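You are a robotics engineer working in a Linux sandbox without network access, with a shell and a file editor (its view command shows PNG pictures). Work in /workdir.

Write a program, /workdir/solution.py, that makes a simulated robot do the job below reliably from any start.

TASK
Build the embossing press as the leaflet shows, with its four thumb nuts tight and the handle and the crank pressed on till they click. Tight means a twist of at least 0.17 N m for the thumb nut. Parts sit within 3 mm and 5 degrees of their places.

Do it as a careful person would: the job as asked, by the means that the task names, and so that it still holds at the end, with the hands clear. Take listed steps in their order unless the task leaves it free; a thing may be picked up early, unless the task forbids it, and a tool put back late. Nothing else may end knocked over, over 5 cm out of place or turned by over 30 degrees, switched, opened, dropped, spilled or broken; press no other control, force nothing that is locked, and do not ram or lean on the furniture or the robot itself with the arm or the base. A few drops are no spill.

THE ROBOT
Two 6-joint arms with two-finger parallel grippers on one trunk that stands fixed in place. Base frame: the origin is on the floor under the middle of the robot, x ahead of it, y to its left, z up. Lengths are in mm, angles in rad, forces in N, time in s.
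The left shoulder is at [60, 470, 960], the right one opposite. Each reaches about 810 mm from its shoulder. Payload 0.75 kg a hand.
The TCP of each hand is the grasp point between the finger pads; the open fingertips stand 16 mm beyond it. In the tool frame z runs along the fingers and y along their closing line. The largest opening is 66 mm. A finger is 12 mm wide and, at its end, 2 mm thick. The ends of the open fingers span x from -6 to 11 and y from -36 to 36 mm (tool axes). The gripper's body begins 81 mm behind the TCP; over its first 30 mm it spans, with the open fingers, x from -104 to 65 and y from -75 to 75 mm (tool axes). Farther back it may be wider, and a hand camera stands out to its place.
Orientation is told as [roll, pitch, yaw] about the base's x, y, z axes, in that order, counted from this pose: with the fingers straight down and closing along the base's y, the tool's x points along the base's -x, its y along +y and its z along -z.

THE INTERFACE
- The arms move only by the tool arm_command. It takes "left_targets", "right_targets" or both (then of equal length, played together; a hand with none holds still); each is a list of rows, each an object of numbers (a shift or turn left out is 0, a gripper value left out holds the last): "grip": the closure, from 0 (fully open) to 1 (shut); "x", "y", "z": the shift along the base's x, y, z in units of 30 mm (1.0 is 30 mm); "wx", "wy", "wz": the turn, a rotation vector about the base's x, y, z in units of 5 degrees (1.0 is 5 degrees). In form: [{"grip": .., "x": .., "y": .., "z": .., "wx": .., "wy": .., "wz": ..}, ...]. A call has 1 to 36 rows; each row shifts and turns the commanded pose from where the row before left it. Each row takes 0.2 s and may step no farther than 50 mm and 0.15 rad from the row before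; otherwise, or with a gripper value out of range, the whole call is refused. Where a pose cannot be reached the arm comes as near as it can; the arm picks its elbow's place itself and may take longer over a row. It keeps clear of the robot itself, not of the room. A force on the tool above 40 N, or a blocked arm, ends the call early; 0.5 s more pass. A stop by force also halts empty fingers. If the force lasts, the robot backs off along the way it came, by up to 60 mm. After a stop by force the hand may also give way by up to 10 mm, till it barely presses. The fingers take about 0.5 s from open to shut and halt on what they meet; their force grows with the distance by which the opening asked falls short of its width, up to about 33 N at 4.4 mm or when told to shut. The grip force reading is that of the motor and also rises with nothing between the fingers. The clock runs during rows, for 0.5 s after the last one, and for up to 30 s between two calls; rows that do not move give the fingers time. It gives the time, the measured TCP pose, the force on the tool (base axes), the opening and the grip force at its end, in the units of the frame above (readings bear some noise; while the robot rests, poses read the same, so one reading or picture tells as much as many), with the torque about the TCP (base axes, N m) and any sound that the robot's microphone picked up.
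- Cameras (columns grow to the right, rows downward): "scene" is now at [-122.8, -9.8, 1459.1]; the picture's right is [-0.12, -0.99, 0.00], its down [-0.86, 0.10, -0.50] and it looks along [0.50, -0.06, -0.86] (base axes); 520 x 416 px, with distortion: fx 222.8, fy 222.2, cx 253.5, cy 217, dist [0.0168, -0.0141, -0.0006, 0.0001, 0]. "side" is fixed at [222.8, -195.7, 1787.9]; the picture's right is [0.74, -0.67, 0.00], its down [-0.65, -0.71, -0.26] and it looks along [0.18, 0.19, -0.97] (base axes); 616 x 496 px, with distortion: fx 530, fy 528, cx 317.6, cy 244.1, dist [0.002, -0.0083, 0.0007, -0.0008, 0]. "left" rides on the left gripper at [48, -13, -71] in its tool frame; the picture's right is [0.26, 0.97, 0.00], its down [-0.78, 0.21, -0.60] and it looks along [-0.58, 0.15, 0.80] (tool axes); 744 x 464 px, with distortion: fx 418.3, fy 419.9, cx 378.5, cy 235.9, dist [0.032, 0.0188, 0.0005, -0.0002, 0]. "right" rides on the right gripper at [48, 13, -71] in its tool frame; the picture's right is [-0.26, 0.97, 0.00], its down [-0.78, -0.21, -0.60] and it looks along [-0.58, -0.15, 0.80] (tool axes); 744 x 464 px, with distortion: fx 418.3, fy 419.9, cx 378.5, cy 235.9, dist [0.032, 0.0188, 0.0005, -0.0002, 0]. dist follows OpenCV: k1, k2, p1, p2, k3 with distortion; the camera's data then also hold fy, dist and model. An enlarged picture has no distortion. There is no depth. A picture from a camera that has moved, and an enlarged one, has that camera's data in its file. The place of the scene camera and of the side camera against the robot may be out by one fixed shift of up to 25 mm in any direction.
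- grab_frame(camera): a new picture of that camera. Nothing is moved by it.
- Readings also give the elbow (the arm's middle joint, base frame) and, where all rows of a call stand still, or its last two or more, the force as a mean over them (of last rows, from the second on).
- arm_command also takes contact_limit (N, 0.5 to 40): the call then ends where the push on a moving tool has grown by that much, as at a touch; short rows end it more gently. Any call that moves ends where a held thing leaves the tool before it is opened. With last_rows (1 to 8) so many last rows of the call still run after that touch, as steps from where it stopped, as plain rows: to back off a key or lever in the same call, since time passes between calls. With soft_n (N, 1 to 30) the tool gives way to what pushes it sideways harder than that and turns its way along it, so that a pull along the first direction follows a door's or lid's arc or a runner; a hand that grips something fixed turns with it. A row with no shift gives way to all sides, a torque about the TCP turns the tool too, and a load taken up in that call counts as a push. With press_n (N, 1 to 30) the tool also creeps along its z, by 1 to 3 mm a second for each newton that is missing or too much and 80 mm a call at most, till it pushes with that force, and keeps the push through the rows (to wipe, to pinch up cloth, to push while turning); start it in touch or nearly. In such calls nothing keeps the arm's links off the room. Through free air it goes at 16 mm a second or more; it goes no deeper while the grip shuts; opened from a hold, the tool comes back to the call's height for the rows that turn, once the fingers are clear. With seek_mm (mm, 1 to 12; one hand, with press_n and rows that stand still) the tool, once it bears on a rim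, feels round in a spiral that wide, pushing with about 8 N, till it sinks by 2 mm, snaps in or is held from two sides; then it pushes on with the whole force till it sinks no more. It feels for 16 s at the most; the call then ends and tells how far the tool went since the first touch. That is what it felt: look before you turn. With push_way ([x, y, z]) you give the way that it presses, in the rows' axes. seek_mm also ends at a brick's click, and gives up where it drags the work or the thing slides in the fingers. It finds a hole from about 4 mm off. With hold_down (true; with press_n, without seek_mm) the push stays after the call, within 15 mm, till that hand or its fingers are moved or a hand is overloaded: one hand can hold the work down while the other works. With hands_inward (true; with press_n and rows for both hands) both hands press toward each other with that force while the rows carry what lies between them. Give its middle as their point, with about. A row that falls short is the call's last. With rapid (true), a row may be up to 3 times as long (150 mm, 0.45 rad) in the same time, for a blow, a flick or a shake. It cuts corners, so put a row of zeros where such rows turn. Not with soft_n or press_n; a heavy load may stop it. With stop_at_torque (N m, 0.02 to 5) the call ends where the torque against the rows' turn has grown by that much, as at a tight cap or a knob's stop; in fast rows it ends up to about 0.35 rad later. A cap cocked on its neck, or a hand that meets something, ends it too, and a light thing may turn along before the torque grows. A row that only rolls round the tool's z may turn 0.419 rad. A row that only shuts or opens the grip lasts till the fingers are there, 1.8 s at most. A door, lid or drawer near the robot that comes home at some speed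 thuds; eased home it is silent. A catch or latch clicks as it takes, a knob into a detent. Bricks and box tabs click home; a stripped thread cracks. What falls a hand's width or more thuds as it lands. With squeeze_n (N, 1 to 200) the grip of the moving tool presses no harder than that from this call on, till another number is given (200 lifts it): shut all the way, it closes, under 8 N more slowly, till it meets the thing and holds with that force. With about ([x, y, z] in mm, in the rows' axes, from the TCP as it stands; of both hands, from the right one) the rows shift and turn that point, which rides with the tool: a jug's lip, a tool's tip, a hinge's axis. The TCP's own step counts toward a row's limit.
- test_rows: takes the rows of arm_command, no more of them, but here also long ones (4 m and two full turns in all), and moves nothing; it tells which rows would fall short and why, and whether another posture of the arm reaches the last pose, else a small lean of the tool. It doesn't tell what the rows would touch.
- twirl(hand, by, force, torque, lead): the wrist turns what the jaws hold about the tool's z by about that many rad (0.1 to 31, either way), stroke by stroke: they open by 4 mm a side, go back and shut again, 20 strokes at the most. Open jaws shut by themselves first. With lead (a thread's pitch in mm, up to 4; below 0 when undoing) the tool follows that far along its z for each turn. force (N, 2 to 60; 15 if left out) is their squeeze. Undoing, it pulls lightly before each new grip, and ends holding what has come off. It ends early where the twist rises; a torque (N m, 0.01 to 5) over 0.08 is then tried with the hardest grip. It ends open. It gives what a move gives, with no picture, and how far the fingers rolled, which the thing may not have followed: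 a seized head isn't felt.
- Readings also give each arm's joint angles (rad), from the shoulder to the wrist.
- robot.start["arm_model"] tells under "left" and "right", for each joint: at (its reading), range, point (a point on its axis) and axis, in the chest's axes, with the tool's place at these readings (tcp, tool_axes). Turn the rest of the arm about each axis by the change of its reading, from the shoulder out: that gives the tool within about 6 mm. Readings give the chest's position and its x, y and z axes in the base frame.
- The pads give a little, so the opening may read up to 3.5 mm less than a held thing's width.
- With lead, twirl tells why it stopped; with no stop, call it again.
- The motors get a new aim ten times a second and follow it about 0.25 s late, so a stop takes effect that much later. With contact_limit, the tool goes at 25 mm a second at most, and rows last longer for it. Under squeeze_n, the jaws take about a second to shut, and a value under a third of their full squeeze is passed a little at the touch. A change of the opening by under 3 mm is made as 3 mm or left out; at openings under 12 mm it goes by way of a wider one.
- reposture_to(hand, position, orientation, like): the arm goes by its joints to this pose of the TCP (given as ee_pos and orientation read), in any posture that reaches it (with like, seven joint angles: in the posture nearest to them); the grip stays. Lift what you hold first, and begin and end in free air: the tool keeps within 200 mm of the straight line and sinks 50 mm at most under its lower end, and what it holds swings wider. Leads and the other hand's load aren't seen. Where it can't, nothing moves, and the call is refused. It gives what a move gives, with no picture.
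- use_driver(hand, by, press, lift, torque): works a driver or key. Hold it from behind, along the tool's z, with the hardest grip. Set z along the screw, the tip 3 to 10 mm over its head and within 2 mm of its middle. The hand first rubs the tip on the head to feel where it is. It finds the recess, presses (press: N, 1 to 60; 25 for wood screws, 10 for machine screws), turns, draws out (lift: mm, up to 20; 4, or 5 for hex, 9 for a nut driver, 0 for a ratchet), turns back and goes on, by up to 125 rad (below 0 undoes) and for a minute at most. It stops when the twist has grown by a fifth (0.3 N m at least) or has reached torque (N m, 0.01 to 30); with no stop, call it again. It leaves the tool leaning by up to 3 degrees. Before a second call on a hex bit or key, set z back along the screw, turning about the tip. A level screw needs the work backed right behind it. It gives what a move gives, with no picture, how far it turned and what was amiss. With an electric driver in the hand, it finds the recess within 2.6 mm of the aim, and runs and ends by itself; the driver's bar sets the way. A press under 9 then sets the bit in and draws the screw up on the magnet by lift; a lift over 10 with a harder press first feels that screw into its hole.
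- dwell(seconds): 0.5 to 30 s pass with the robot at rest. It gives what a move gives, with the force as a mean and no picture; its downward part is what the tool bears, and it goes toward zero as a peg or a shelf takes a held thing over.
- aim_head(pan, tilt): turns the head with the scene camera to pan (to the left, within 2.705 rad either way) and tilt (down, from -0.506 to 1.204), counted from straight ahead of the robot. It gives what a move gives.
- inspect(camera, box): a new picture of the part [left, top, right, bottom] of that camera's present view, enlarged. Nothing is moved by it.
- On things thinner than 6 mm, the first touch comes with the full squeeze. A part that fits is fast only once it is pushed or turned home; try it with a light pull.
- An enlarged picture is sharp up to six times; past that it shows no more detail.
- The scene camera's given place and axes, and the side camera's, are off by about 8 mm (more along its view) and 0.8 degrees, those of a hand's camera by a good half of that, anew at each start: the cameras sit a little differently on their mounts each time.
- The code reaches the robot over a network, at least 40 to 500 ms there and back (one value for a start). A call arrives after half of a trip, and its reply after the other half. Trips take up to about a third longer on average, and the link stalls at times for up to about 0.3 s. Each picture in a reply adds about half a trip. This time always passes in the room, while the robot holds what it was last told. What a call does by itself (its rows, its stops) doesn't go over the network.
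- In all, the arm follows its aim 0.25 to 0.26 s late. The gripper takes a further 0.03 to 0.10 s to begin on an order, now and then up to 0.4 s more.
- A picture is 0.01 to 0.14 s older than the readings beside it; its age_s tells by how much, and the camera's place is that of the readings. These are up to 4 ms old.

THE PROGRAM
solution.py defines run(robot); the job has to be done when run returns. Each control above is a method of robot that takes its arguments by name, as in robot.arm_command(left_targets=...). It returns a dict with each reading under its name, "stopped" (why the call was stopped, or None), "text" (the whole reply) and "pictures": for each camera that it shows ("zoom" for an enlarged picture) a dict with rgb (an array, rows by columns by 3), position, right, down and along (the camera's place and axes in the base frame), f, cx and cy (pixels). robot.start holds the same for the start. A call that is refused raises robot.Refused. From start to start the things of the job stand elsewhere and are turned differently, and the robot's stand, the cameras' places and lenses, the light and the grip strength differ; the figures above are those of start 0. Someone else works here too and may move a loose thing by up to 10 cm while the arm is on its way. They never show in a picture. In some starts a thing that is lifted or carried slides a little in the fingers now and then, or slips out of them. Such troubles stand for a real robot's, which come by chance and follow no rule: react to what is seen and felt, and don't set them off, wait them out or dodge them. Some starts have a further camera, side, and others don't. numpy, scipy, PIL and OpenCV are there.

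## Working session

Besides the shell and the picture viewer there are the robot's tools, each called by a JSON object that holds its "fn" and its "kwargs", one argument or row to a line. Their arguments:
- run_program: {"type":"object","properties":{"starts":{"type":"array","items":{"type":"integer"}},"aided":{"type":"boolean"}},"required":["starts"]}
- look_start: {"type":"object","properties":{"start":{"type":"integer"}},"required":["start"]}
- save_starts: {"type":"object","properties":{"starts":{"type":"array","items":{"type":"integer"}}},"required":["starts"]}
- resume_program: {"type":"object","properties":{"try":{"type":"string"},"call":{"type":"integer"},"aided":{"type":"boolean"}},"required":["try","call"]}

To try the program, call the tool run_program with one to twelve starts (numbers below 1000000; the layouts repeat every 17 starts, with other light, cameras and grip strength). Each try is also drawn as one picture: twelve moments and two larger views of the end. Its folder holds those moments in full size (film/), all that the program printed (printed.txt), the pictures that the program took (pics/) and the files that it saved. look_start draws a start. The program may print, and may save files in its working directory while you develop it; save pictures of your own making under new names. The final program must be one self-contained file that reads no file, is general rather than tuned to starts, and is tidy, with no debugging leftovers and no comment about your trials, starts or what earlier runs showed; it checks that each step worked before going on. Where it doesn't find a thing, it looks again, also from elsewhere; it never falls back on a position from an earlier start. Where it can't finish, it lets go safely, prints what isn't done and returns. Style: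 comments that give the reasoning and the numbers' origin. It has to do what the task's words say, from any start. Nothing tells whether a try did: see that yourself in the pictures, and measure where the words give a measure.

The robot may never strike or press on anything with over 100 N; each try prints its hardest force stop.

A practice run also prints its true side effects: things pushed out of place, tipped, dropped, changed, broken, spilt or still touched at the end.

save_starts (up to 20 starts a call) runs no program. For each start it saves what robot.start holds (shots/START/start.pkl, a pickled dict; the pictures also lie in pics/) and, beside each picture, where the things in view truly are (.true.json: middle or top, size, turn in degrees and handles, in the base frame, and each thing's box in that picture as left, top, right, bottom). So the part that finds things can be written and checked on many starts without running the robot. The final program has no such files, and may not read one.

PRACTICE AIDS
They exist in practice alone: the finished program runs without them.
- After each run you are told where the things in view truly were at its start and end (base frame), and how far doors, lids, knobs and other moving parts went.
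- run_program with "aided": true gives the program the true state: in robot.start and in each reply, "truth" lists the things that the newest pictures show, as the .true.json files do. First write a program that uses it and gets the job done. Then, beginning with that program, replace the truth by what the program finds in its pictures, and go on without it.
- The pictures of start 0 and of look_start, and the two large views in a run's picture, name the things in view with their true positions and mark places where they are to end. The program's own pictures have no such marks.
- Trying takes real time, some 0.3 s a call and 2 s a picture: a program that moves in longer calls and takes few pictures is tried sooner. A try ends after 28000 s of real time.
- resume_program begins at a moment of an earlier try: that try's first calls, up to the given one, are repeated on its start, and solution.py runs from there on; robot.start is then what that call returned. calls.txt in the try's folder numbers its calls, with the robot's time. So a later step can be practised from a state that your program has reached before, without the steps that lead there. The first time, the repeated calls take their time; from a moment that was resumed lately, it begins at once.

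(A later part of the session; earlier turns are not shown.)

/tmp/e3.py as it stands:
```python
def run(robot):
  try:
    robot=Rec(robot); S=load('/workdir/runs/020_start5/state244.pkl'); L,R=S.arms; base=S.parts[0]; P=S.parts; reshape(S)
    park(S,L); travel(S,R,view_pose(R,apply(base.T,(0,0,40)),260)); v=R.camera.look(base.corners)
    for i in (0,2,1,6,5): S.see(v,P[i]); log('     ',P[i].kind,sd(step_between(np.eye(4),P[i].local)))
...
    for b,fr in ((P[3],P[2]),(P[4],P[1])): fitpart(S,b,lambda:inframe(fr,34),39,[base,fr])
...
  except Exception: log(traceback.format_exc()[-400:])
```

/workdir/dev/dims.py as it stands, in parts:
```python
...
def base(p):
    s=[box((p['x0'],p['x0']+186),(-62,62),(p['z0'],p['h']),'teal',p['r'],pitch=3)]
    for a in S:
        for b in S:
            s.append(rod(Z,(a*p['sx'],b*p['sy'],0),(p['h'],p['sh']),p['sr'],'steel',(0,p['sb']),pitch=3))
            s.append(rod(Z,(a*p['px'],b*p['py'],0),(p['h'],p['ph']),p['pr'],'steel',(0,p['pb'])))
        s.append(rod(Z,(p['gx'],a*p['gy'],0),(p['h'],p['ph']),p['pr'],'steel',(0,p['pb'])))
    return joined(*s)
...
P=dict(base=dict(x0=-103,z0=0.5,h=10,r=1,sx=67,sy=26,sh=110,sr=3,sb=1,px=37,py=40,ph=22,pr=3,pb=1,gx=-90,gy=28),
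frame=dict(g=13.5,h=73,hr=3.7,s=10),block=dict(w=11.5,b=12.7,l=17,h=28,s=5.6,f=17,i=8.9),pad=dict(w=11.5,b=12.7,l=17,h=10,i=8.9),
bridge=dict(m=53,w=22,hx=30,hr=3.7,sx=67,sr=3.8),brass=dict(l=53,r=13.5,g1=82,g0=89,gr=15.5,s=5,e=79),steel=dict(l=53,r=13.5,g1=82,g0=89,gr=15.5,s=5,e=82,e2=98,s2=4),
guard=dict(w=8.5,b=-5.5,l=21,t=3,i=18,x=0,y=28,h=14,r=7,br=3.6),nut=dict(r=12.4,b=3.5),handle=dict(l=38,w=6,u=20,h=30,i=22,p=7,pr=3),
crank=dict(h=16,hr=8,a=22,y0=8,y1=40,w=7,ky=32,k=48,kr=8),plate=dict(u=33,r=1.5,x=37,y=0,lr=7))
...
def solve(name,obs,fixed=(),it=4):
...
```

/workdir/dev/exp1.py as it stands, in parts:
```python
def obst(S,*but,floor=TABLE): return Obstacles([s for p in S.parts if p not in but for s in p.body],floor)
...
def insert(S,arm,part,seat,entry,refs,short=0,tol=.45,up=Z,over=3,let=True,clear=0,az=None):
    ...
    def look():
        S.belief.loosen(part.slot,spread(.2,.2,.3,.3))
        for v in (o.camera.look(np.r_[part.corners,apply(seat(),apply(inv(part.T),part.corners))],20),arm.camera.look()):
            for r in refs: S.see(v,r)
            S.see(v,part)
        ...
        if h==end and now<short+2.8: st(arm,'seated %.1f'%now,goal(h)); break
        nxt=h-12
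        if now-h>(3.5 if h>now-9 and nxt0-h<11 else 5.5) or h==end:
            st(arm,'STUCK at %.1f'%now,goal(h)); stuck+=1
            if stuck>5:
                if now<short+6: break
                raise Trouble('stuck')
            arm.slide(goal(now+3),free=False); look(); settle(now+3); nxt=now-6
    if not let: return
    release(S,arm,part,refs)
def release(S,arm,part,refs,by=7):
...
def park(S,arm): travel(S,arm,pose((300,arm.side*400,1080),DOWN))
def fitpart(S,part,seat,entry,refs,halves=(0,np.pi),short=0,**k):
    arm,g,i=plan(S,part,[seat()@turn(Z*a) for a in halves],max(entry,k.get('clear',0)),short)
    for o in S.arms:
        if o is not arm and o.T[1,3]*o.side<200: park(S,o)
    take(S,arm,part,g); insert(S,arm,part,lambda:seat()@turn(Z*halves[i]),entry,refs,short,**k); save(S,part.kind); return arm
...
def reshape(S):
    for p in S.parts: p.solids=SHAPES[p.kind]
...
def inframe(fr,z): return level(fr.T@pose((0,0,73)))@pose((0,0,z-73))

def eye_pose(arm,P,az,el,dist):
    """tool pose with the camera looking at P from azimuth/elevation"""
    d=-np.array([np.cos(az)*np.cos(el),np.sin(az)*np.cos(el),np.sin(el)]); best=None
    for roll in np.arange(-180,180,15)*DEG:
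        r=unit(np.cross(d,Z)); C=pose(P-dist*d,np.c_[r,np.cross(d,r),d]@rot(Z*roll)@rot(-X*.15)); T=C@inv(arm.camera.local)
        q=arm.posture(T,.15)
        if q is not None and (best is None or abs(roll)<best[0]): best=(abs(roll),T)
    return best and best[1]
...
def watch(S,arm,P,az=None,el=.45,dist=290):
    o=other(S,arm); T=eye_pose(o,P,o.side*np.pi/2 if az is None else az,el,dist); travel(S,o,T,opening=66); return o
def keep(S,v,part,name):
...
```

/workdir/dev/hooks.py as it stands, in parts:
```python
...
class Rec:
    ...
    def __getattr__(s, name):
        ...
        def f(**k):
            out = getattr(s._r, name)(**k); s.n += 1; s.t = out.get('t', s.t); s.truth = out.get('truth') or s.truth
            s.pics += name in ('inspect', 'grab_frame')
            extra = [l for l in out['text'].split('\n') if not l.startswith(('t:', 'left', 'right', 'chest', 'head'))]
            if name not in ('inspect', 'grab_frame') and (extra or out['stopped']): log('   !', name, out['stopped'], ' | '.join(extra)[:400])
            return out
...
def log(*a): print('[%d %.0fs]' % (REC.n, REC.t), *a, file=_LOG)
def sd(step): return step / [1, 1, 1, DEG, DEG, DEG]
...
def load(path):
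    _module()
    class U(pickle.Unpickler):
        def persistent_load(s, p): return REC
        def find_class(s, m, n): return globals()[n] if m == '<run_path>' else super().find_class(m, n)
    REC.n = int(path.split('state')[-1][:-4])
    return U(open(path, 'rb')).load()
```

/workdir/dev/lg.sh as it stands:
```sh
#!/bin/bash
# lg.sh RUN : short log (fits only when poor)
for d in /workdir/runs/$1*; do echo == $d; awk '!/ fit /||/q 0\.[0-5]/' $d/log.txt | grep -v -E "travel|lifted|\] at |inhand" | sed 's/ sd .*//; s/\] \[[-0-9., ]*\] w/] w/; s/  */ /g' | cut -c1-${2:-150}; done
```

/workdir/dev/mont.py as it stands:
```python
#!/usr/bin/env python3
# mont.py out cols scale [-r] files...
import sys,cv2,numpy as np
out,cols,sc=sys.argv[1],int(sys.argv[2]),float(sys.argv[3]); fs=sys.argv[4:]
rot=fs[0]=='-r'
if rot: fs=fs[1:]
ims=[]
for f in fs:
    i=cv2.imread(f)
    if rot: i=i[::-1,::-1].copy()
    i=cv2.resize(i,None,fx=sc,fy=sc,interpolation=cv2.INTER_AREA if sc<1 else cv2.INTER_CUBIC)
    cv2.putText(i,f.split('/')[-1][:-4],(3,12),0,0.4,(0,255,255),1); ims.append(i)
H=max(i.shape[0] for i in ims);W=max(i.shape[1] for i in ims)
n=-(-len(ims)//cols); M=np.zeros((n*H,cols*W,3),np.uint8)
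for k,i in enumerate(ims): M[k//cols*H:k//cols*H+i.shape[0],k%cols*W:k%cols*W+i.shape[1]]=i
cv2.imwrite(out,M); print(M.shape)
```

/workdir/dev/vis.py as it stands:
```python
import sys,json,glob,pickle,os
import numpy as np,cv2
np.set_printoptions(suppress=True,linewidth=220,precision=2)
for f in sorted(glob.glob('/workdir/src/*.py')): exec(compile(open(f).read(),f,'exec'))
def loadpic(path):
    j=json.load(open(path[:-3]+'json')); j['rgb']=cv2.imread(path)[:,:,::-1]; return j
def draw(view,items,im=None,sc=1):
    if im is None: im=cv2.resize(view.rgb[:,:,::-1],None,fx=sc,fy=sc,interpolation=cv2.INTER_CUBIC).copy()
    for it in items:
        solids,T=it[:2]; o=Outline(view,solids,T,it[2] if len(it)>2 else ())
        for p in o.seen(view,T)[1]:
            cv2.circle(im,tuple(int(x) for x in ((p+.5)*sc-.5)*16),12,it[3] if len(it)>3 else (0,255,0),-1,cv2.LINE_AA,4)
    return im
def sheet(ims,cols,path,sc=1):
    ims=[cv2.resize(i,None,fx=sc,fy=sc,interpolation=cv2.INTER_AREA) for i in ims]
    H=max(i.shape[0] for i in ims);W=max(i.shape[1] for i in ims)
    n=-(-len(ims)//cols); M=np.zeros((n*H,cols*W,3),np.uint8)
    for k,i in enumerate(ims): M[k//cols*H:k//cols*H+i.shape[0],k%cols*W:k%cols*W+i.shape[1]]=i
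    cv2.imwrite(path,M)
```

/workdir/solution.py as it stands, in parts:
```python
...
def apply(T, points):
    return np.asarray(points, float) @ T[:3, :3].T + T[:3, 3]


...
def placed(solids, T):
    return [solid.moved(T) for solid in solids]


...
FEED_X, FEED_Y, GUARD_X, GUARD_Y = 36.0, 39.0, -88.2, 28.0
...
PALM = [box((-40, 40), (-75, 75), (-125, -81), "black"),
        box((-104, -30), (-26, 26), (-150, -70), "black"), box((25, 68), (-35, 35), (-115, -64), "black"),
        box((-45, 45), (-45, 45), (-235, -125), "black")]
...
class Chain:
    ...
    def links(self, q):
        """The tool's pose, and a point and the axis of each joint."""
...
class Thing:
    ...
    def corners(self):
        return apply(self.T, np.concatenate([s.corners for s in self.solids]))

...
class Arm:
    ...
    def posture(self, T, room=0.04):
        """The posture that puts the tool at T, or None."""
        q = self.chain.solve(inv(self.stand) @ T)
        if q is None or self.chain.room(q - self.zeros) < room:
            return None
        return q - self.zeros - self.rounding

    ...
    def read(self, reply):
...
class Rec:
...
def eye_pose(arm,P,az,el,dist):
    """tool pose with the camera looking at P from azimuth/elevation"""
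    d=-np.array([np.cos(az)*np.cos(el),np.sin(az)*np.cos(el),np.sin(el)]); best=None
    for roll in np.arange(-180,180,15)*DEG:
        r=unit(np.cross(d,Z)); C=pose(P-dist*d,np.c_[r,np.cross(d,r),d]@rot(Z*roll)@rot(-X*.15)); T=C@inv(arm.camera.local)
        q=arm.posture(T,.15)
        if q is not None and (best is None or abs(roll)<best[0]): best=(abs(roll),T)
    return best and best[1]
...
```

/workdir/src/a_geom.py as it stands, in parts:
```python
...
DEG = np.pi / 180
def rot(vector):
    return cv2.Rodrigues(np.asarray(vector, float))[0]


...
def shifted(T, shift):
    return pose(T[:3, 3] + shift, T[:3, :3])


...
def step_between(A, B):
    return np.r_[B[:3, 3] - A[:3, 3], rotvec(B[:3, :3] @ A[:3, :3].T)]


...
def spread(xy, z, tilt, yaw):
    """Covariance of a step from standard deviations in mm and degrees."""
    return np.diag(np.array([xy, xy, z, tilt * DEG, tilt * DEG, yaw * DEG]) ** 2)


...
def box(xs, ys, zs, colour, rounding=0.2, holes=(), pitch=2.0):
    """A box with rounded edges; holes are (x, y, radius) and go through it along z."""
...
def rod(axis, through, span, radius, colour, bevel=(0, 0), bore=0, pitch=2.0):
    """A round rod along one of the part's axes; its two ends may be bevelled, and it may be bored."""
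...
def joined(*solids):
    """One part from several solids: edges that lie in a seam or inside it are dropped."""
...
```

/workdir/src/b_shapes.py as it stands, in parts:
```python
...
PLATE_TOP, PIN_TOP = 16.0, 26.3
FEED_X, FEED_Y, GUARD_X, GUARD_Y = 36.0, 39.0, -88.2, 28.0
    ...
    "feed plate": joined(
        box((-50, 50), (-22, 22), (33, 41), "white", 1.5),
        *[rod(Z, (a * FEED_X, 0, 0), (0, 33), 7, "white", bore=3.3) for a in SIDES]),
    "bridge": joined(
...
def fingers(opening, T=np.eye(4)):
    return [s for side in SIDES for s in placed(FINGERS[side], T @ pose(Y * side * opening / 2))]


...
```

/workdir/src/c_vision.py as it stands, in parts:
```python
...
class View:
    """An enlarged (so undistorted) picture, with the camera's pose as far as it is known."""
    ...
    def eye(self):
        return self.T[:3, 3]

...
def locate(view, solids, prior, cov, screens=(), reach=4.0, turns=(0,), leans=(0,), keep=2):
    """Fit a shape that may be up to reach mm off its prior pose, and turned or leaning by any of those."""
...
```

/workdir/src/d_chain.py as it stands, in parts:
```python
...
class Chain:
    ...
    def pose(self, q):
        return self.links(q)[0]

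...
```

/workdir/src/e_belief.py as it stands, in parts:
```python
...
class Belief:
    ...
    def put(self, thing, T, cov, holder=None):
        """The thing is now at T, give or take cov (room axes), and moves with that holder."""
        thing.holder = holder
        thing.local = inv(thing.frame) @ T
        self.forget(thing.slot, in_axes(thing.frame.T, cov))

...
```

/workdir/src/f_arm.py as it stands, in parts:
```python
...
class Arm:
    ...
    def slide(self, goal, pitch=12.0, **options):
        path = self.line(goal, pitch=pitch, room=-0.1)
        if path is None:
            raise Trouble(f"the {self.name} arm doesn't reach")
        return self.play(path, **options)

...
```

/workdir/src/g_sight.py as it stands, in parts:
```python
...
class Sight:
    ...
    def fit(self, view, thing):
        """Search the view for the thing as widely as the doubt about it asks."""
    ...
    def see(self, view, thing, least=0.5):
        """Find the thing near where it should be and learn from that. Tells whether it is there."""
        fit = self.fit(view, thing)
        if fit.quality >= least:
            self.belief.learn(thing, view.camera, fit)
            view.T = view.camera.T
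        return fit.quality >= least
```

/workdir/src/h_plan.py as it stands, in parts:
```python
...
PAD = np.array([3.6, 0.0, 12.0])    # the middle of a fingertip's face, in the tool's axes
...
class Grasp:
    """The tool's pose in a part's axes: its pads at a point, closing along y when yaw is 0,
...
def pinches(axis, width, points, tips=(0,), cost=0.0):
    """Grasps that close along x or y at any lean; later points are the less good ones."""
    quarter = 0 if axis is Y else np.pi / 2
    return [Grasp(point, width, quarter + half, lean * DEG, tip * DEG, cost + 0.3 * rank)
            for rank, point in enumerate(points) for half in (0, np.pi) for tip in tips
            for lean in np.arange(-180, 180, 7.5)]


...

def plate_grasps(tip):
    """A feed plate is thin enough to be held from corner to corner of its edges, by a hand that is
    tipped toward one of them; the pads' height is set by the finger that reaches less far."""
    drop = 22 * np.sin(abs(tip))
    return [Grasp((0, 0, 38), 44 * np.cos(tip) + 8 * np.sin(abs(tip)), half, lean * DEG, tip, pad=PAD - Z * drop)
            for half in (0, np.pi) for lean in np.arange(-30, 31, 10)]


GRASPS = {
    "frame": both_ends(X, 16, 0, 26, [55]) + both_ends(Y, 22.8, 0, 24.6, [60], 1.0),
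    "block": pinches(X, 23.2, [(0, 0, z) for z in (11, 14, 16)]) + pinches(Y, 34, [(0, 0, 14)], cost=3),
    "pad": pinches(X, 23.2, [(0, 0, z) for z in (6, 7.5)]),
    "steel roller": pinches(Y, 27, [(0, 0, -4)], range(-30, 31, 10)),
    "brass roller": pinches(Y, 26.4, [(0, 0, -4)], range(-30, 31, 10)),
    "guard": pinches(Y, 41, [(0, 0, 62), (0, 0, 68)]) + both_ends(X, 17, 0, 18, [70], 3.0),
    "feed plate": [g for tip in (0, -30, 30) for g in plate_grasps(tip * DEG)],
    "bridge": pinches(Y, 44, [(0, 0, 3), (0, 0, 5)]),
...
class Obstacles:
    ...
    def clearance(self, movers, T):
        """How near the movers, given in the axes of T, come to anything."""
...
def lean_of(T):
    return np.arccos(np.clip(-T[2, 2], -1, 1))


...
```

```bash
cd /workdir && sed -i "s/('t:', 'left', 'right', 'chest', 'head')/('t:', 'left', 'right', 'chest', 'head', 'stops so')/" dev/hooks.py; grep -E "^\[48[1-4]" runs/025_start5/log.txt | cut -c1-420 | head -8; cd runs/025_start5; python ../../dev/mont.py ../../v/m.jpg 3 0.66 o/0470* o/*kplate* o/0521_guard* o/0484_base* film/0[45]*
```

```text
[482 693s] travel 43 0.2s [-3.2 -0.1  2.9 -0.1 -0.6 -0.1]
[483 701s]    ! arm_command stopped in row 34 (right hand): the force on the tool passed its limit at 48 N (the readings are from after the stop); the commanded pose is now the measured one stops so far: 1, the hardest at 48 N | stopped in row 34 (right hand): the force on the tool passed its limit at 48 N (the readings are from after the stop); the commanded pose is now the measured one
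[483 701s] travel 31 0.1s [ 4.9 -2.2 25.5  1.1 -1.  -0.5][ WARN:0@0.047] global loadsave.cpp:275 findDecoder imread_('o/0484_base*'): can't open/read file: check file path/integrity
Traceback (most recent call last):
  File "/workdir/runs/025_start5/../../dev/mont.py", line 11, in <module>
    i=cv2.resize(i,None,fx=sc,fy=sc,interpolation=cv2.INTER_AREA if sc<1 else cv2.INTER_CUBIC)
cv2.error: OpenCV(4.12.0) /io/opencv/modules/imgproc/src/resize.cpp:4208: error: (-215:Assertion failed) !ssize.empty() in function 'resize'
```

View /workdir/v/m.jpg

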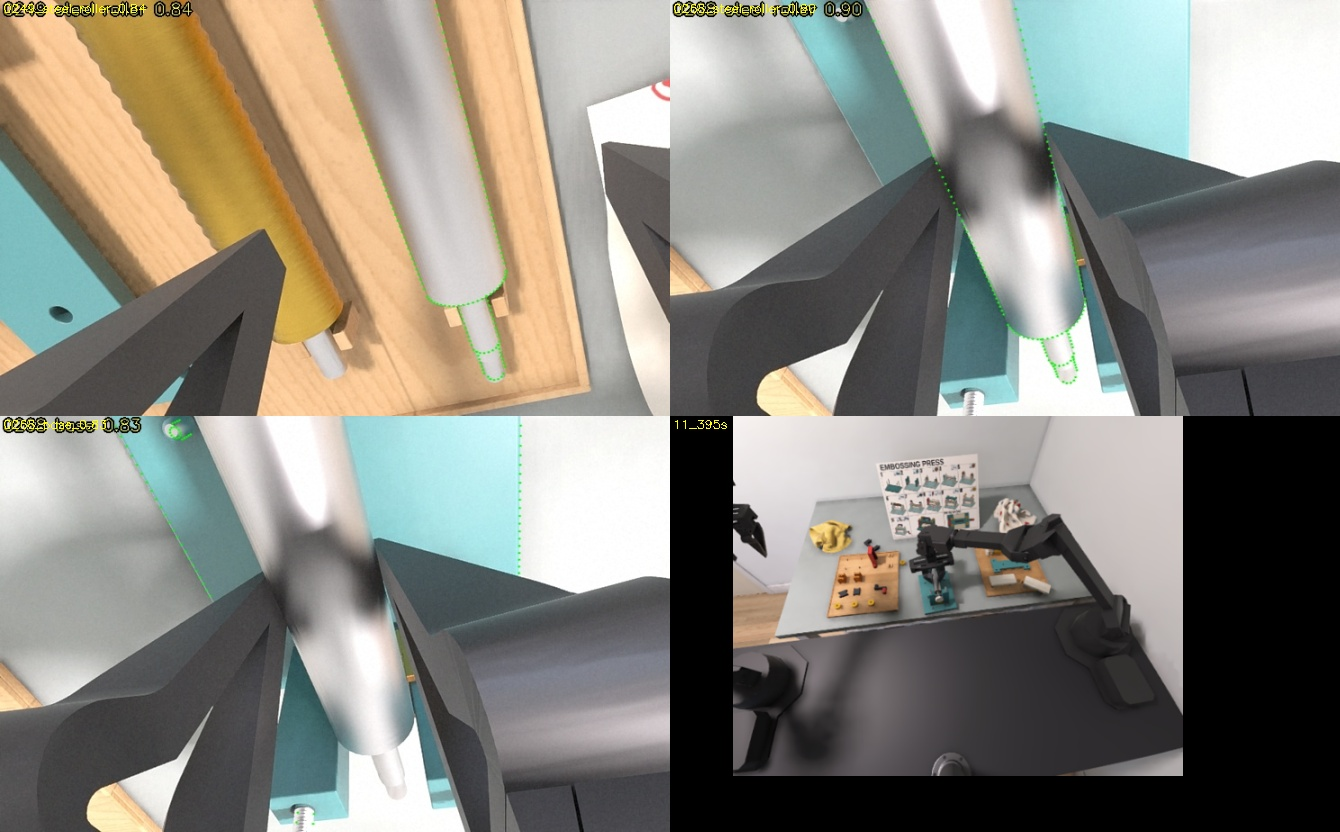

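```bash
cd /workdir/runs/025_start5; rm ../../v/m.jpg; python ../../dev/mont.py ../../v/m.jpg 3 0.66 o/0470* o/*kplate* o/0521_guard* $(ls o/048*| head -1) film/0[45]*
```

```text
(915, 1473, 3)
```

View /workdir/v/m.jpg

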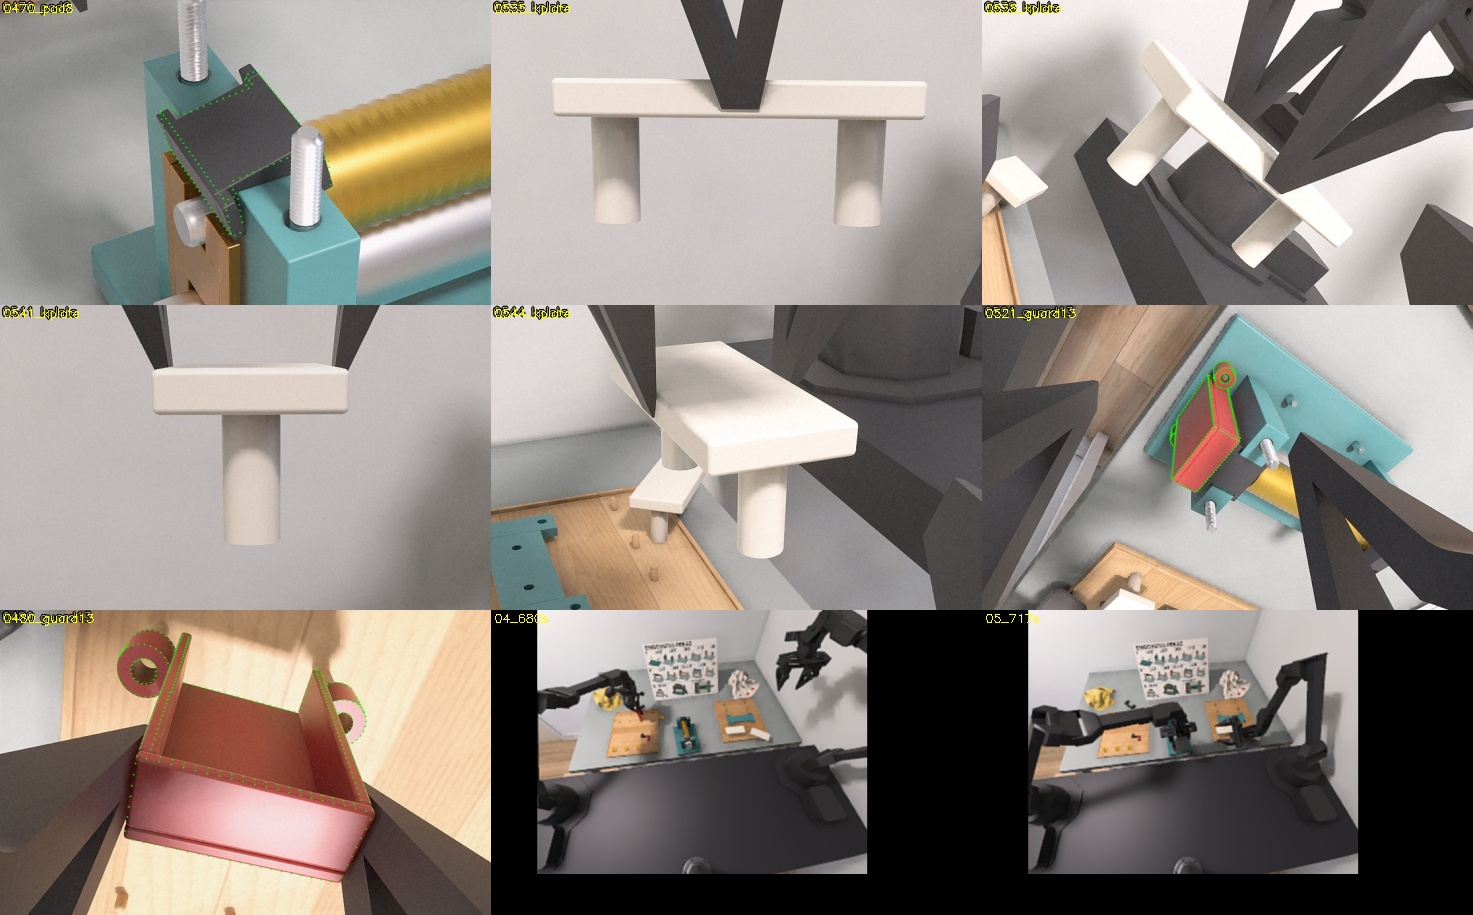

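```bash
cd /workdir/runs/023_start5; grep -E "^\[4(4[89]|5[0-5])" log.txt | sed 's/  */ /g' | cut -c1-150; python ../../dev/mont.py ../../v/m.jpg 2 0.9 o/045[34]*{pad,frame}*; grep -E "^48[23] " ../025_start5/calls.txt
```

```text
[451 632s] fit r base q 0.71 n 40 d [-0.1 -0. 0.1 0. 0. -0. ] sd [0.2 0.4 0.2 0.1 0.1 0.1] 0.1s
[451 632s] fit r frame q 0.89 n 80 d [ 0. -0. 0. -0. -0. 0.] sd [0.2 0.4 0.2 0.1 0.1 0.1] 0.0s
[451 632s] fit r pad q 0.93 n 115 d [ 0.2 0.3 -0.1 -0.2 0. -0.1] sd [0.6 0.6 0.8 0.4 0.4 0.3] 0.0s
[451 632s] fit l base q 0.77 n 89 d [ 0.3 0. 0. -0. 0. 0.1] sd [0.3 0.5 0.3 0.1 0.1 0.1] 0.1s
[451 632s] fit l frame q 0.89 n 44 d [-0.4 0. 0.2 0. 0. 0. ] sd [0.2 0.2 0.2 0.1 0.1 0.1] 0.0s
[451 632s] fit l pad q 0.94 n 129 d [-0. -0.1 -0.1 0. -0. 0. ] sd [0.1 0.2 0.2 0.2 0.3 0.2] 0.1s
[452 634s] settled 1 0.19
[454 634s] fit r base q 0.71 n 46 d [-0. -0. 0. 0. 0. -0.] sd [0.2 0.4 0.2 0.1 0.1 0.1] 0.1s
[454 634s] fit r frame q 0.90 n 69 d [ 0. -0.1 0. -0. -0. 0. ] sd [0.1 0.4 0.2 0.1 0.1 0.1] 0.0s
[454 634s] fit r pad q 0.90 n 114 d [ 0.1 0.1 0. 0. -0. 0. ] sd [0.5 0.6 0.7 0.4 0.4 0.3] 0.1s
[454 634s] fit l base q 0.79 n 89 d [-0.1 -0. 0.1 0. -0. -0. ] sd [0.3 0.4 0.3 0.1 0.1 0.1] 0.1s
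[454 634s] fit l frame q 0.93 n 60 d [ 0.2 0.1 0. 0. -0. -0. ] sd [0.2 0.2 0.2 0.1 0.1 0.1] 0.0s
[454 634s] fit l pad q 0.93 n 130 d [-0.1 -0. -0.1 0. -0. 0. ] sd [0.1 0.2 0.2 0.2 0.3 0.2] 0.1s
[455 636s] seated 7.9 [-0.2 0.7 1.9 -0.1 -0.2 -0.1] F [0. 0.1 2.4] [0.13, 0.06, -0.01] w 22.1 31.1
(416, 1340, 3)
482 693.0 s arm_command
483 700.6 s arm_command
```

View /workdir/v/m.jpg

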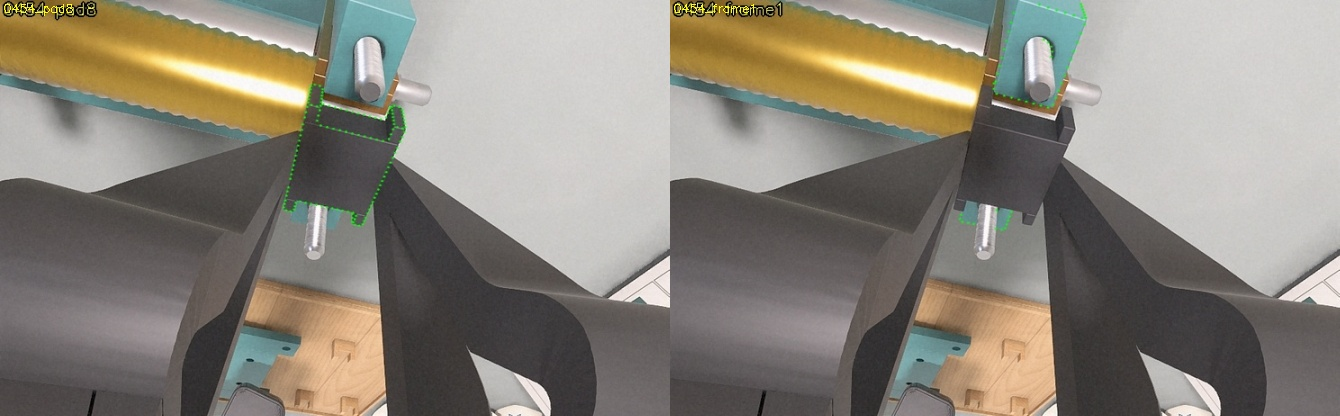

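```bash
cd /workdir/dev && cat >> dims.py <<'E'
def kept(pattern):
    obs=[]
    for f in sorted(glob.glob('/workdir/runs/'+pattern)):
        p,C,T,arms=pickle.load(open(f,'rb')); obs.append([View(p,C),T,[s for o,A in arms for s in fingers(o,A)]])
    return obs
E
cat > /tmp/d.py <<'E'
import sys; sys.path.insert(0,'/workdir/dev')
from dims import *
obs=kept('025_start5/k/plate*')
def plate(p): return joined(box((-p['l'],p['l']),(-22,22),(p['u'],p['h']),'white',p['r']),*[rod(Z,(a*p['x'],p['y'],0),(0,p['u']),p['lr'],'white') for a in S])
import dims; dims.plate=plate
P['plate'].update(u=31,lr=6.8,l=50,h=41,r=.8)
for o in obs: o[1]=locate(o[0],plate(P['plate']),o[1],spread(2,2,2,2),o[2]).T
solve('plate',obs,it=6)
sheet([draw(o[0],[(plate(P['plate']),o[1],o[2])]) for o in obs],2,'/workdir/v/m.jpg',.8)
E
python /tmp/d.py; python - <<'E'
import json
for t in json.load(open('/workdir/shots/5/pics/000_scene.true.json'))['things'][1:]: print(t['name'],t['size'])
E
```

```text
plate u=32.73(0.11) r=-0.96(0.12) x=37.14(0.12) y=0.49(0.05) lr=7.17(0.02) l=50.97(0.19) h=42.22(0.12) q [0.96 0.72 0.94 0.82]
side frame [16.0, 72.0, 73.0]
side frame [16.0, 72.0, 73.0]
bronze bearing block [23.0, 34.0, 28.0]
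bronze bearing block [23.0, 34.0, 28.0]
bronze bearing block [23.0, 34.0, 28.0]
bronze bearing block [23.0, 34.0, 28.0]
pressure pad [23.0, 34.0, 10.0]
pressure pad [23.0, 34.0, 10.0]
plain steel roller [27.0, 27.0, 187.0]
ribbed brass roller [27.0, 27.0, 168.0]
feed plate [100.0, 44.0, 41.0]
feed plate [100.0, 44.0, 41.0]
gear guard [17.0, 70.0, 76.0]
top bridge [156.0, 72.0, 8.0]
thumb nut [25.0, 25.0, 14.0]
```

```bash
cd /workdir/dev && sed -i "s/solve('plate',obs,it=6)/solve('plate',obs,('l','h','r','y'),it=6)/" /tmp/d.py && python /tmp/d.py
```

```text
plate u=31.63(0.03) x=36.14(0.04) lr=7.00(0.02) q [0.96 0.75 0.96 0.83]
```

View /workdir/v/m.jpg

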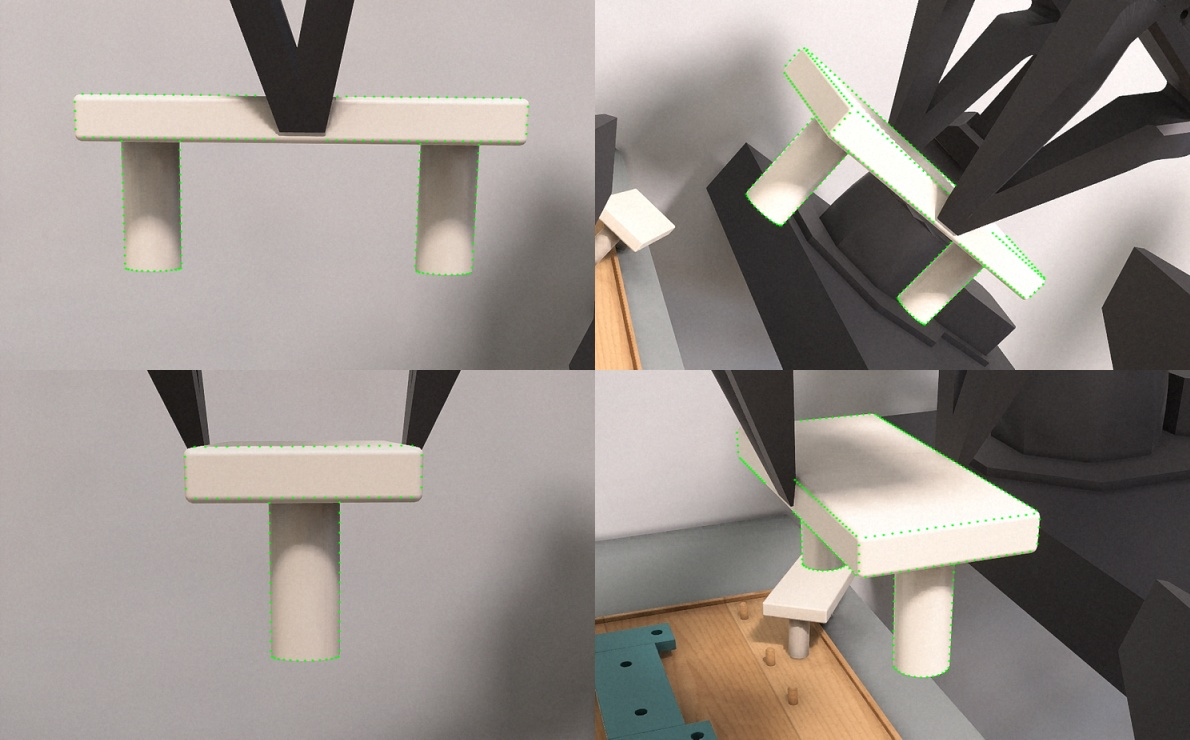

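```bash
cd /workdir && cat > dev/off.py <<'E'
# offline: exec solution.py's definitions, load a state pickle
import os,sys
os.makedirs('/tmp/off',exist_ok=True); os.chdir('/tmp/off')
exec(compile(open('/workdir/solution.py').read(),'/workdir/solution.py','exec'))
class _R: start={}; Refused=KeyError
Rec(_R())
E
cat > /tmp/d.py <<'E'
exec(open('/workdir/dev/off.py').read())
S=load('/workdir/runs/025_start5/state521.pkl'); L,R=S.arms; base=S.parts[0]
T=eye_pose(R,apply(base.T,(GUARD_X+.5,0,26.3)),-np.pi/2,.45,290); print(T.round(2)[:3]*[100,100,100,1]); q=R.posture(T); print(q*100,R.chain.links(q)[1][[2,4]])
print('now',R.T[:3,3],R.q*100,R.reply['right_elbow'],R.chain.low*100,R.chain.high*100)
for s in placed(PALM,T)+fingers(66,T): print(s.corners.min(0),s.corners.max(0))
E
python /tmp/d.py; cat runs/025_start5/printed.txt | head -5
```

```text
[[ -26.    97.     0.   272.3]
 [  -5.    -1.   100.  -209.9]
 [  96.    26.     5.   843.4]]
[ 30.8  78.3 248.4 181.  163.6 -40.7] [[ 301.8 -392.9 1130.7]
 [ 266.  -404.3  833.1]]
now [ 276.7 -211.2  868.5] [ 30.   68.9 251.3 181.4 163.6 -35.9] [286.1, -400.0, 1153.8] [-305.4 -181.5    3.5 -305.4 -183.3 -305.4] [305.4 122.2 310.7 305.4 219.9 305.4]
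[ 189.3 -337.8  778.8] [ 355.1 -287.8  897.4]
[ 254.9 -358.6  728.7] [ 324.6 -274.4  817.7]
[ 220.6 -328.6  852.4] [ 299.5 -274.6  914.8]
[ 216.9 -447.5  776.2] [ 327.4 -331.9  892.1]
[ 203.  -266.8  801.3] [ 240.7 -193.4  852.6]
[ 207.6 -275.4  827.3] [ 233.2 -249.6  857. ]
[ 199.3 -291.6  792.5] [ 241.5 -265.4  856.9]
[ 302.  -268.3  825.2] [ 329.2 -194.4  880.3]
[ 303.4 -276.8  853.3] [ 328.9 -251.   882.9]
[ 303.5 -293.2  820.8] [ 345.8 -267.   885.2]
```

View /workdir/runs/025_start5/film.png

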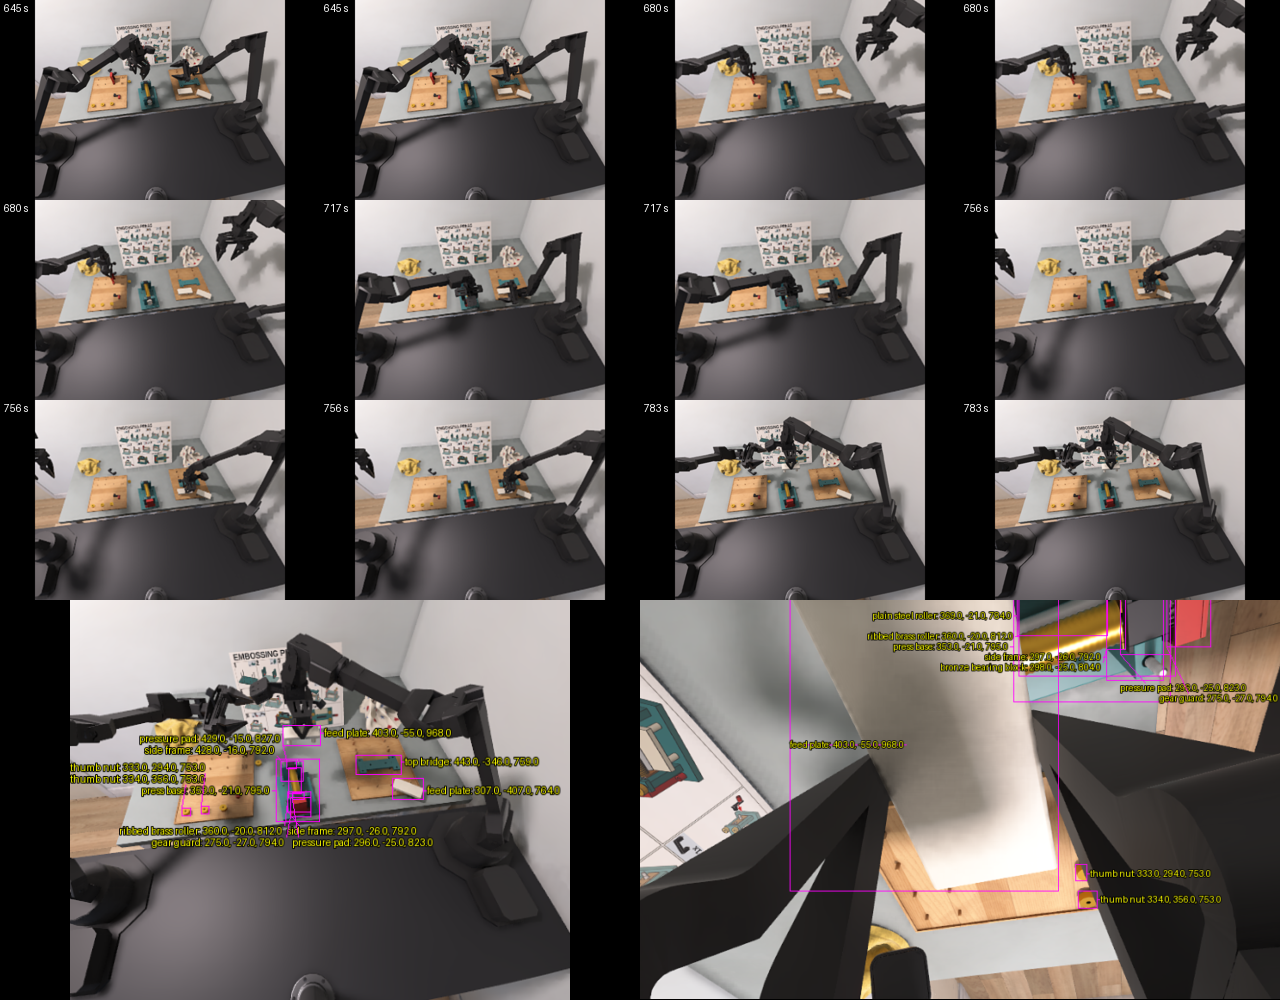

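```bash
cd /workdir
python - <<'E'
s=open('src/b_shapes.py').read()
s=s.replace('(33, 41), "white", 1.5)','(31, 41), "white", 1.0)').replace('(0, 33), 7, "white"','(0, 31), 7, "white"')
open('src/b_shapes.py','w').write(s)
s=open('src/h_plan.py').read()
a=s.index('def plate_grasps'); b=s.index('GRASPS = {')
s=s[:a]+'''def plate_grasps(tip):
    """An upright finger would meet the brass roller, so the hand is tipped away from it and holds
    the plate by one upper and one lower edge, the upper one 4 mm from the fingertip."""
    pad = PAD - Z * (22 * np.sin(abs(tip)) - 5 * np.cos(tip))
    return [Grasp((0, 0, 36), 42.5, half, lean * DEG, tip, pad=pad) for half in (0, np.pi) for lean in range(-30, 31, 10)]


'''+s[b:]
s=s.replace('"feed plate": [g for tip in (0, -30, 30) for g in plate_grasps(tip * DEG)],','"feed plate": plate_grasps(27 * DEG) + plate_grasps(-27 * DEG) + pinches(Y, 44, [(0, 0, 35)]),')
s=s.replace('for z in (6, 7.5)]','for z in (6, 9)]')
open('src/h_plan.py','w').write(s)
s=open('dev/exp1.py').read()
s=s.replace("if q is not None and (best is None or abs(roll)<best[0]): best=(abs(roll),T)","if q is not None and (best is None or lean_of(T)<best[0]) and o.clearance(fingers(66)+PALM,T)>20: best=(lean_of(T),T)").replace("def eye_pose(arm,P,az,el,dist):","def eye_pose(arm,P,az,el,dist,o):")
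s=s.replace("T=eye_pose(o,P,o.side*np.pi/2 if az is None else az,el,dist);","T=next(T for e in np.arange(el,1.2,.1) if (T:=eye_pose(o,P,o.side*np.pi/2 if az is None else az,e,dist,obst(S))) is not None); log('watch',T[:3,3],lean_of(T)/DEG);")
s=s.replace("    if not let: return\n","    look(); log('before release',sd(step_between(seat(),part.T)))\n    if not let: return\n")
open('dev/exp1.py','w').write(s)
E
cat > /tmp/e4.py <<'E'
def run(robot):
  try:
    robot=Rec(robot); S=load('/workdir/runs/025_start5/state521.pkl'); L,R=S.arms; base=S.parts[0]; P=S.parts; reshape(S)
    R.slide(shifted(R.T,Z*150)); park(S,R); pad=P[8]; watch(S,R,pad.T[:3,3],1.2,.7); v=L.camera.look(pad.corners,15); fits=[]
    for a in (-24,-12,0,12,24):
        S.belief.put(pad,inframe(P[1],62+abs(a)/6)@pose((0,0,5),rot(X*a*DEG))@pose((0,0,-5)),spread(1,2,5,2),base); f=S.fit(v,pad); fits.append((f.quality,f.T))
    S.belief.put(pad,max(fits,key=lambda f:f[0])[1],spread(1,1,2,2),base); S.see(v,pad); log(sd(step_between(np.eye(4),pad.local)))
    GRASPS['pad']=pinches(X,23.2,[(0,0,9)])
    fitpart(S,pad,lambda:inframe(P[1],62),11,[base,P[1]],short=3.5,clear=25)
    fitpart(S,P[11],lambda:base.T@pose((0,-FEED_Y,PLATE_TOP)),10.3,[base],clear=45,az=2.6,short=2)
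  except Exception: log(traceback.format_exc()[-400:])
E
sed -n '1,/^def run/p' /tmp/e3.py | head -n -1 >> dev/exp1.py
python dev/build.py dev/hooks.py dev/exp0.py dev/exp1.py /tmp/e4.py
```

```text
Traceback (most recent call last):
  File "/workdir/dev/build.py", line 5, in <module>
    compile(s,'solution.py','exec'); open('/workdir/solution.py','w').write(s); print(s.count('\n'),'lines')
    ~~~~~~~^^^^^^^^^^^^^^^^^^^^^^^^
  File "solution.py", line 1306
    travel(S,R,T); watch(S,R,part.corners.mean(0),az,el,260); v=L.camera.look(part.corners,15); S.see(v,part,.9); keep(S,v,part,'plate')
SyntaxError: expected 'except' or 'finally' block
```

{"fn": "resume_program", "kwargs": {
  "try": "025_start5",
  "call": 521,
  "aided": true
}}

```text
start 5: the program ran to its end; ended at 784 s after 16 calls; force stops 1, the hardest at 48 N; side effects: none; picture: runs/026_start5/film.png
truly, at the start (base frame, mm): press base middle [394.0, -17.0, 795.0], turned -8.0 degrees; side frame middle [550.0, 349.0, 782.0], turned -91.0 degrees; side frame middle [549.0, 291.0, 782.0], turned -91.0 degrees; bronze bearing block middle [464.0, 352.0, 760.0], turned -91.0 degrees; bronze bearing block middle [462.0, 290.0, 760.0], turned -91.0 degrees; bronze bearing block middle [451.0, 225.0, 760.0], turned -146.0 degrees; bronze bearing block middle [465.0, 93.0, 754.0], turned -102.0 degrees; pressure pad middle [394.0, 343.0, 751.0], turned -162.0 degrees; pressure pad middle [397.0, 292.0, 751.0], turned -91.0 degrees; plain steel roller middle [579.0, -353.0, 762.0], turned -1.0 degrees; ribbed brass roller middle [523.0, -343.0, 762.0], turned -1.0 degrees; feed plate middle [350.0, -284.0, 766.0], turned -91.0 degrees; feed plate middle [308.0, -407.0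, 764.0], turned 57.0 degrees; gear guard middle [547.0, 227.0, 784.0], turned -91.0 degrees; top bridge middle [443.0, -346.0, 759.0], turned -91.0 degrees; thumb nut middle [336.0, 355.0, 753.0], turned -91.0 degrees
truly, at the end (base frame, mm): press base middle [389.0, -16.0, 795.0], turned 6.0 degrees; side frame middle [463.0, -9.0, 792.0], turned -175.0 degrees; side frame middle [333.0, -22.0, 792.0], turned 6.0 degrees; bronze bearing block middle [463.0, -9.0, 804.0], turned -175.0 degrees; bronze bearing block middle [463.0, -9.0, 776.0], turned -174.0 degrees; pressure pad middle [332.0, -22.0, 823.0], turned 5.0 degrees; pressure pad middle [464.0, -9.0, 827.0], turned -175.0 degrees; plain steel roller middle [404.0, -15.0, 784.0], turned 96.0 degrees; ribbed brass roller middle [394.0, -15.0, 812.0], turned 96.0 degrees; feed plate middle [354.0, -280.0, 766.0], turned -92.0 degrees; feed plate middle [307.0, -406.0, 764.0], turned 57.0 degrees; gear guard middle [310.0, -24.0, 794.0], turned 6.0 degrees; top bridge middle [445.0, -345.0, 759.0], turned -91.0 degrees; thumb nut middle [334.0, 356.0, 753.0], turned -91.0 degrees; thumb nut middle [333.0, 294.0, 753.0], turned -91.0 degrees; thumb nut middle [331.0, 232.0, 753.0], turned -91.0 degrees
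```

```bash
cd /workdir && dev/lg.sh 026 140
```

```text
== /workdir/runs/026_start5
[463 744s] ! arm_command None stops so far: 1, the hardest at 48 N
[464 752s] ! arm_command None stops so far: 1, the hardest at 48 N
[465 753s] ! arm_command None stops so far: 1, the hardest at 48 N
[466 754s] ! arm_command None stops so far: 1, the hardest at 48 N
[467 755s] ! arm_command None stops so far: 1, the hardest at 48 N
[468 756s] ! arm_command None stops so far: 1, the hardest at 48 N
[469 757s] ! arm_command None stops so far: 1, the hardest at 48 N
[470 758s] ! arm_command None stops so far: 1, the hardest at 48 N
[471 765s] ! arm_command None stops so far: 1, the hardest at 48 N
[472 768s] ! arm_command None stops so far: 1, the hardest at 48 N
[472 768s] pushed [-136. -10.2 -13.6 0.4 1.9 2. ] F [-13.1 -5.5 -0.5] w 0.0 23.8
[473 772s] ! arm_command None stops so far: 1, the hardest at 48 N
[474 773s] ! arm_command None stops so far: 1, the hardest at 48 N
[475 773s] fit l pad q 0.36 n 33 d [-0.1 -0.2 3. -0.4 1.4 0.8]
[475 773s] [ 66. -0.1 82.3 2.5 -1.9 178.4]
[475 773s] plan guard 62 left cost 0.0 clear 30.0 4.7 lean 0 [-3.6 0. 74. ] 0.1s
[476 777s] ! arm_command None stops so far: 1, the hardest at 48 N
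[477 783s] ! arm_command None stops so far: 1, the hardest at 48 N
[478 783s] 0, in fitpart
 take(S,arm,part,g); insert(S,arm,part,lambda:seat()@turn(Z*halves[i]),entry,refs,short,**k); save(S,part.kind); return arm
 ~~~~^^^^^^^^^^^^^^
 File "solution.py", line 1218, in take
 if not S.see(arm.camera.look(part.corners,12),part): raise Trouble('not seen')
 ^^^^^^^^^^^^^^^^^^^^^^^^^
<run_path>.Trouble: not seen
```

```bash
cd /workdir && cat > dev/build.py <<'E'
import sys,glob,re
# build.py [experiment.py] : src/*.py (+ experiment, whose run() overrides) -> solution.py
open('/workdir/solution.py','w').write('def run(robot):\n    raise RuntimeError("build failed")\n')
s=''.join(open(f).read() for f in sorted(glob.glob('/workdir/src/*.py')))
for f in sys.argv[1:]: s+='\n\n'+open(f).read()
compile(s,'built','exec'); open('/workdir/solution.py','w').write(s); print(s.count('\n'),'lines')
E
python dev/build.py dev/hooks.py dev/exp0.py dev/exp1.py /tmp/e4.py; tail -8 dev/exp1.py | cut -c1-150
```

```text
  try:
    robot=Rec(robot); S=load('/workdir/runs/020_start5/state244.pkl'); L,R=S.arms; base=S.parts[0]; P=S.parts; reshape(S)
    park(S,L); travel(S,R,view_pose(R,apply(base.T,(0,0,40)),260)); v=R.camera.look(base.corners)
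    for i in (0,2,1,6,5): S.see(v,P[i]); log('     ',P[i].kind,sd(step_between(np.eye(4),P[i].local)))
    fitpart(S,P[9],lambda:axle(P[6],P[5]),19,[base,P[1],P[2],P[6],P[5]],halves=(0,),clear=66)
    for b,fr in ((P[3],P[2]),(P[4],P[1])): fitpart(S,b,lambda:inframe(fr,34),39,[base,fr])
    fitpart(S,P[10],lambda:axle(P[3],P[4]),19,[base,P[1],P[2],P[3],P[4]],halves=(0,),clear=40)
    for b,fr in ((P[7],P[2]),(P[8],P[1])): fitpart(S,b,lambda:inframe(fr,62),11,[base,fr],short=6,clear=25)Traceback (most recent call last):
  File "/workdir/dev/build.py", line 6, in <module>
    compile(s,'built','exec'); open('/workdir/solution.py','w').write(s); print(s.count('\n'),'lines')
    ~~~~~~~^^^^^^^^^^^^^^^^^^
  File "built", line 1306
    def run(robot):
SyntaxError: expected 'except' or 'finally' block
```

```bash
cd /workdir && python - <<'E'
s=open('dev/exp1.py').read(); s=s[:s.index('def run(robot)')]; open('dev/exp1.py','w').write(s)
E
python dev/build.py dev/hooks.py dev/exp0.py dev/exp1.py /tmp/e4.py; grep -c "def inframe" dev/exp1.py
```

```text
1307 lines
1
```

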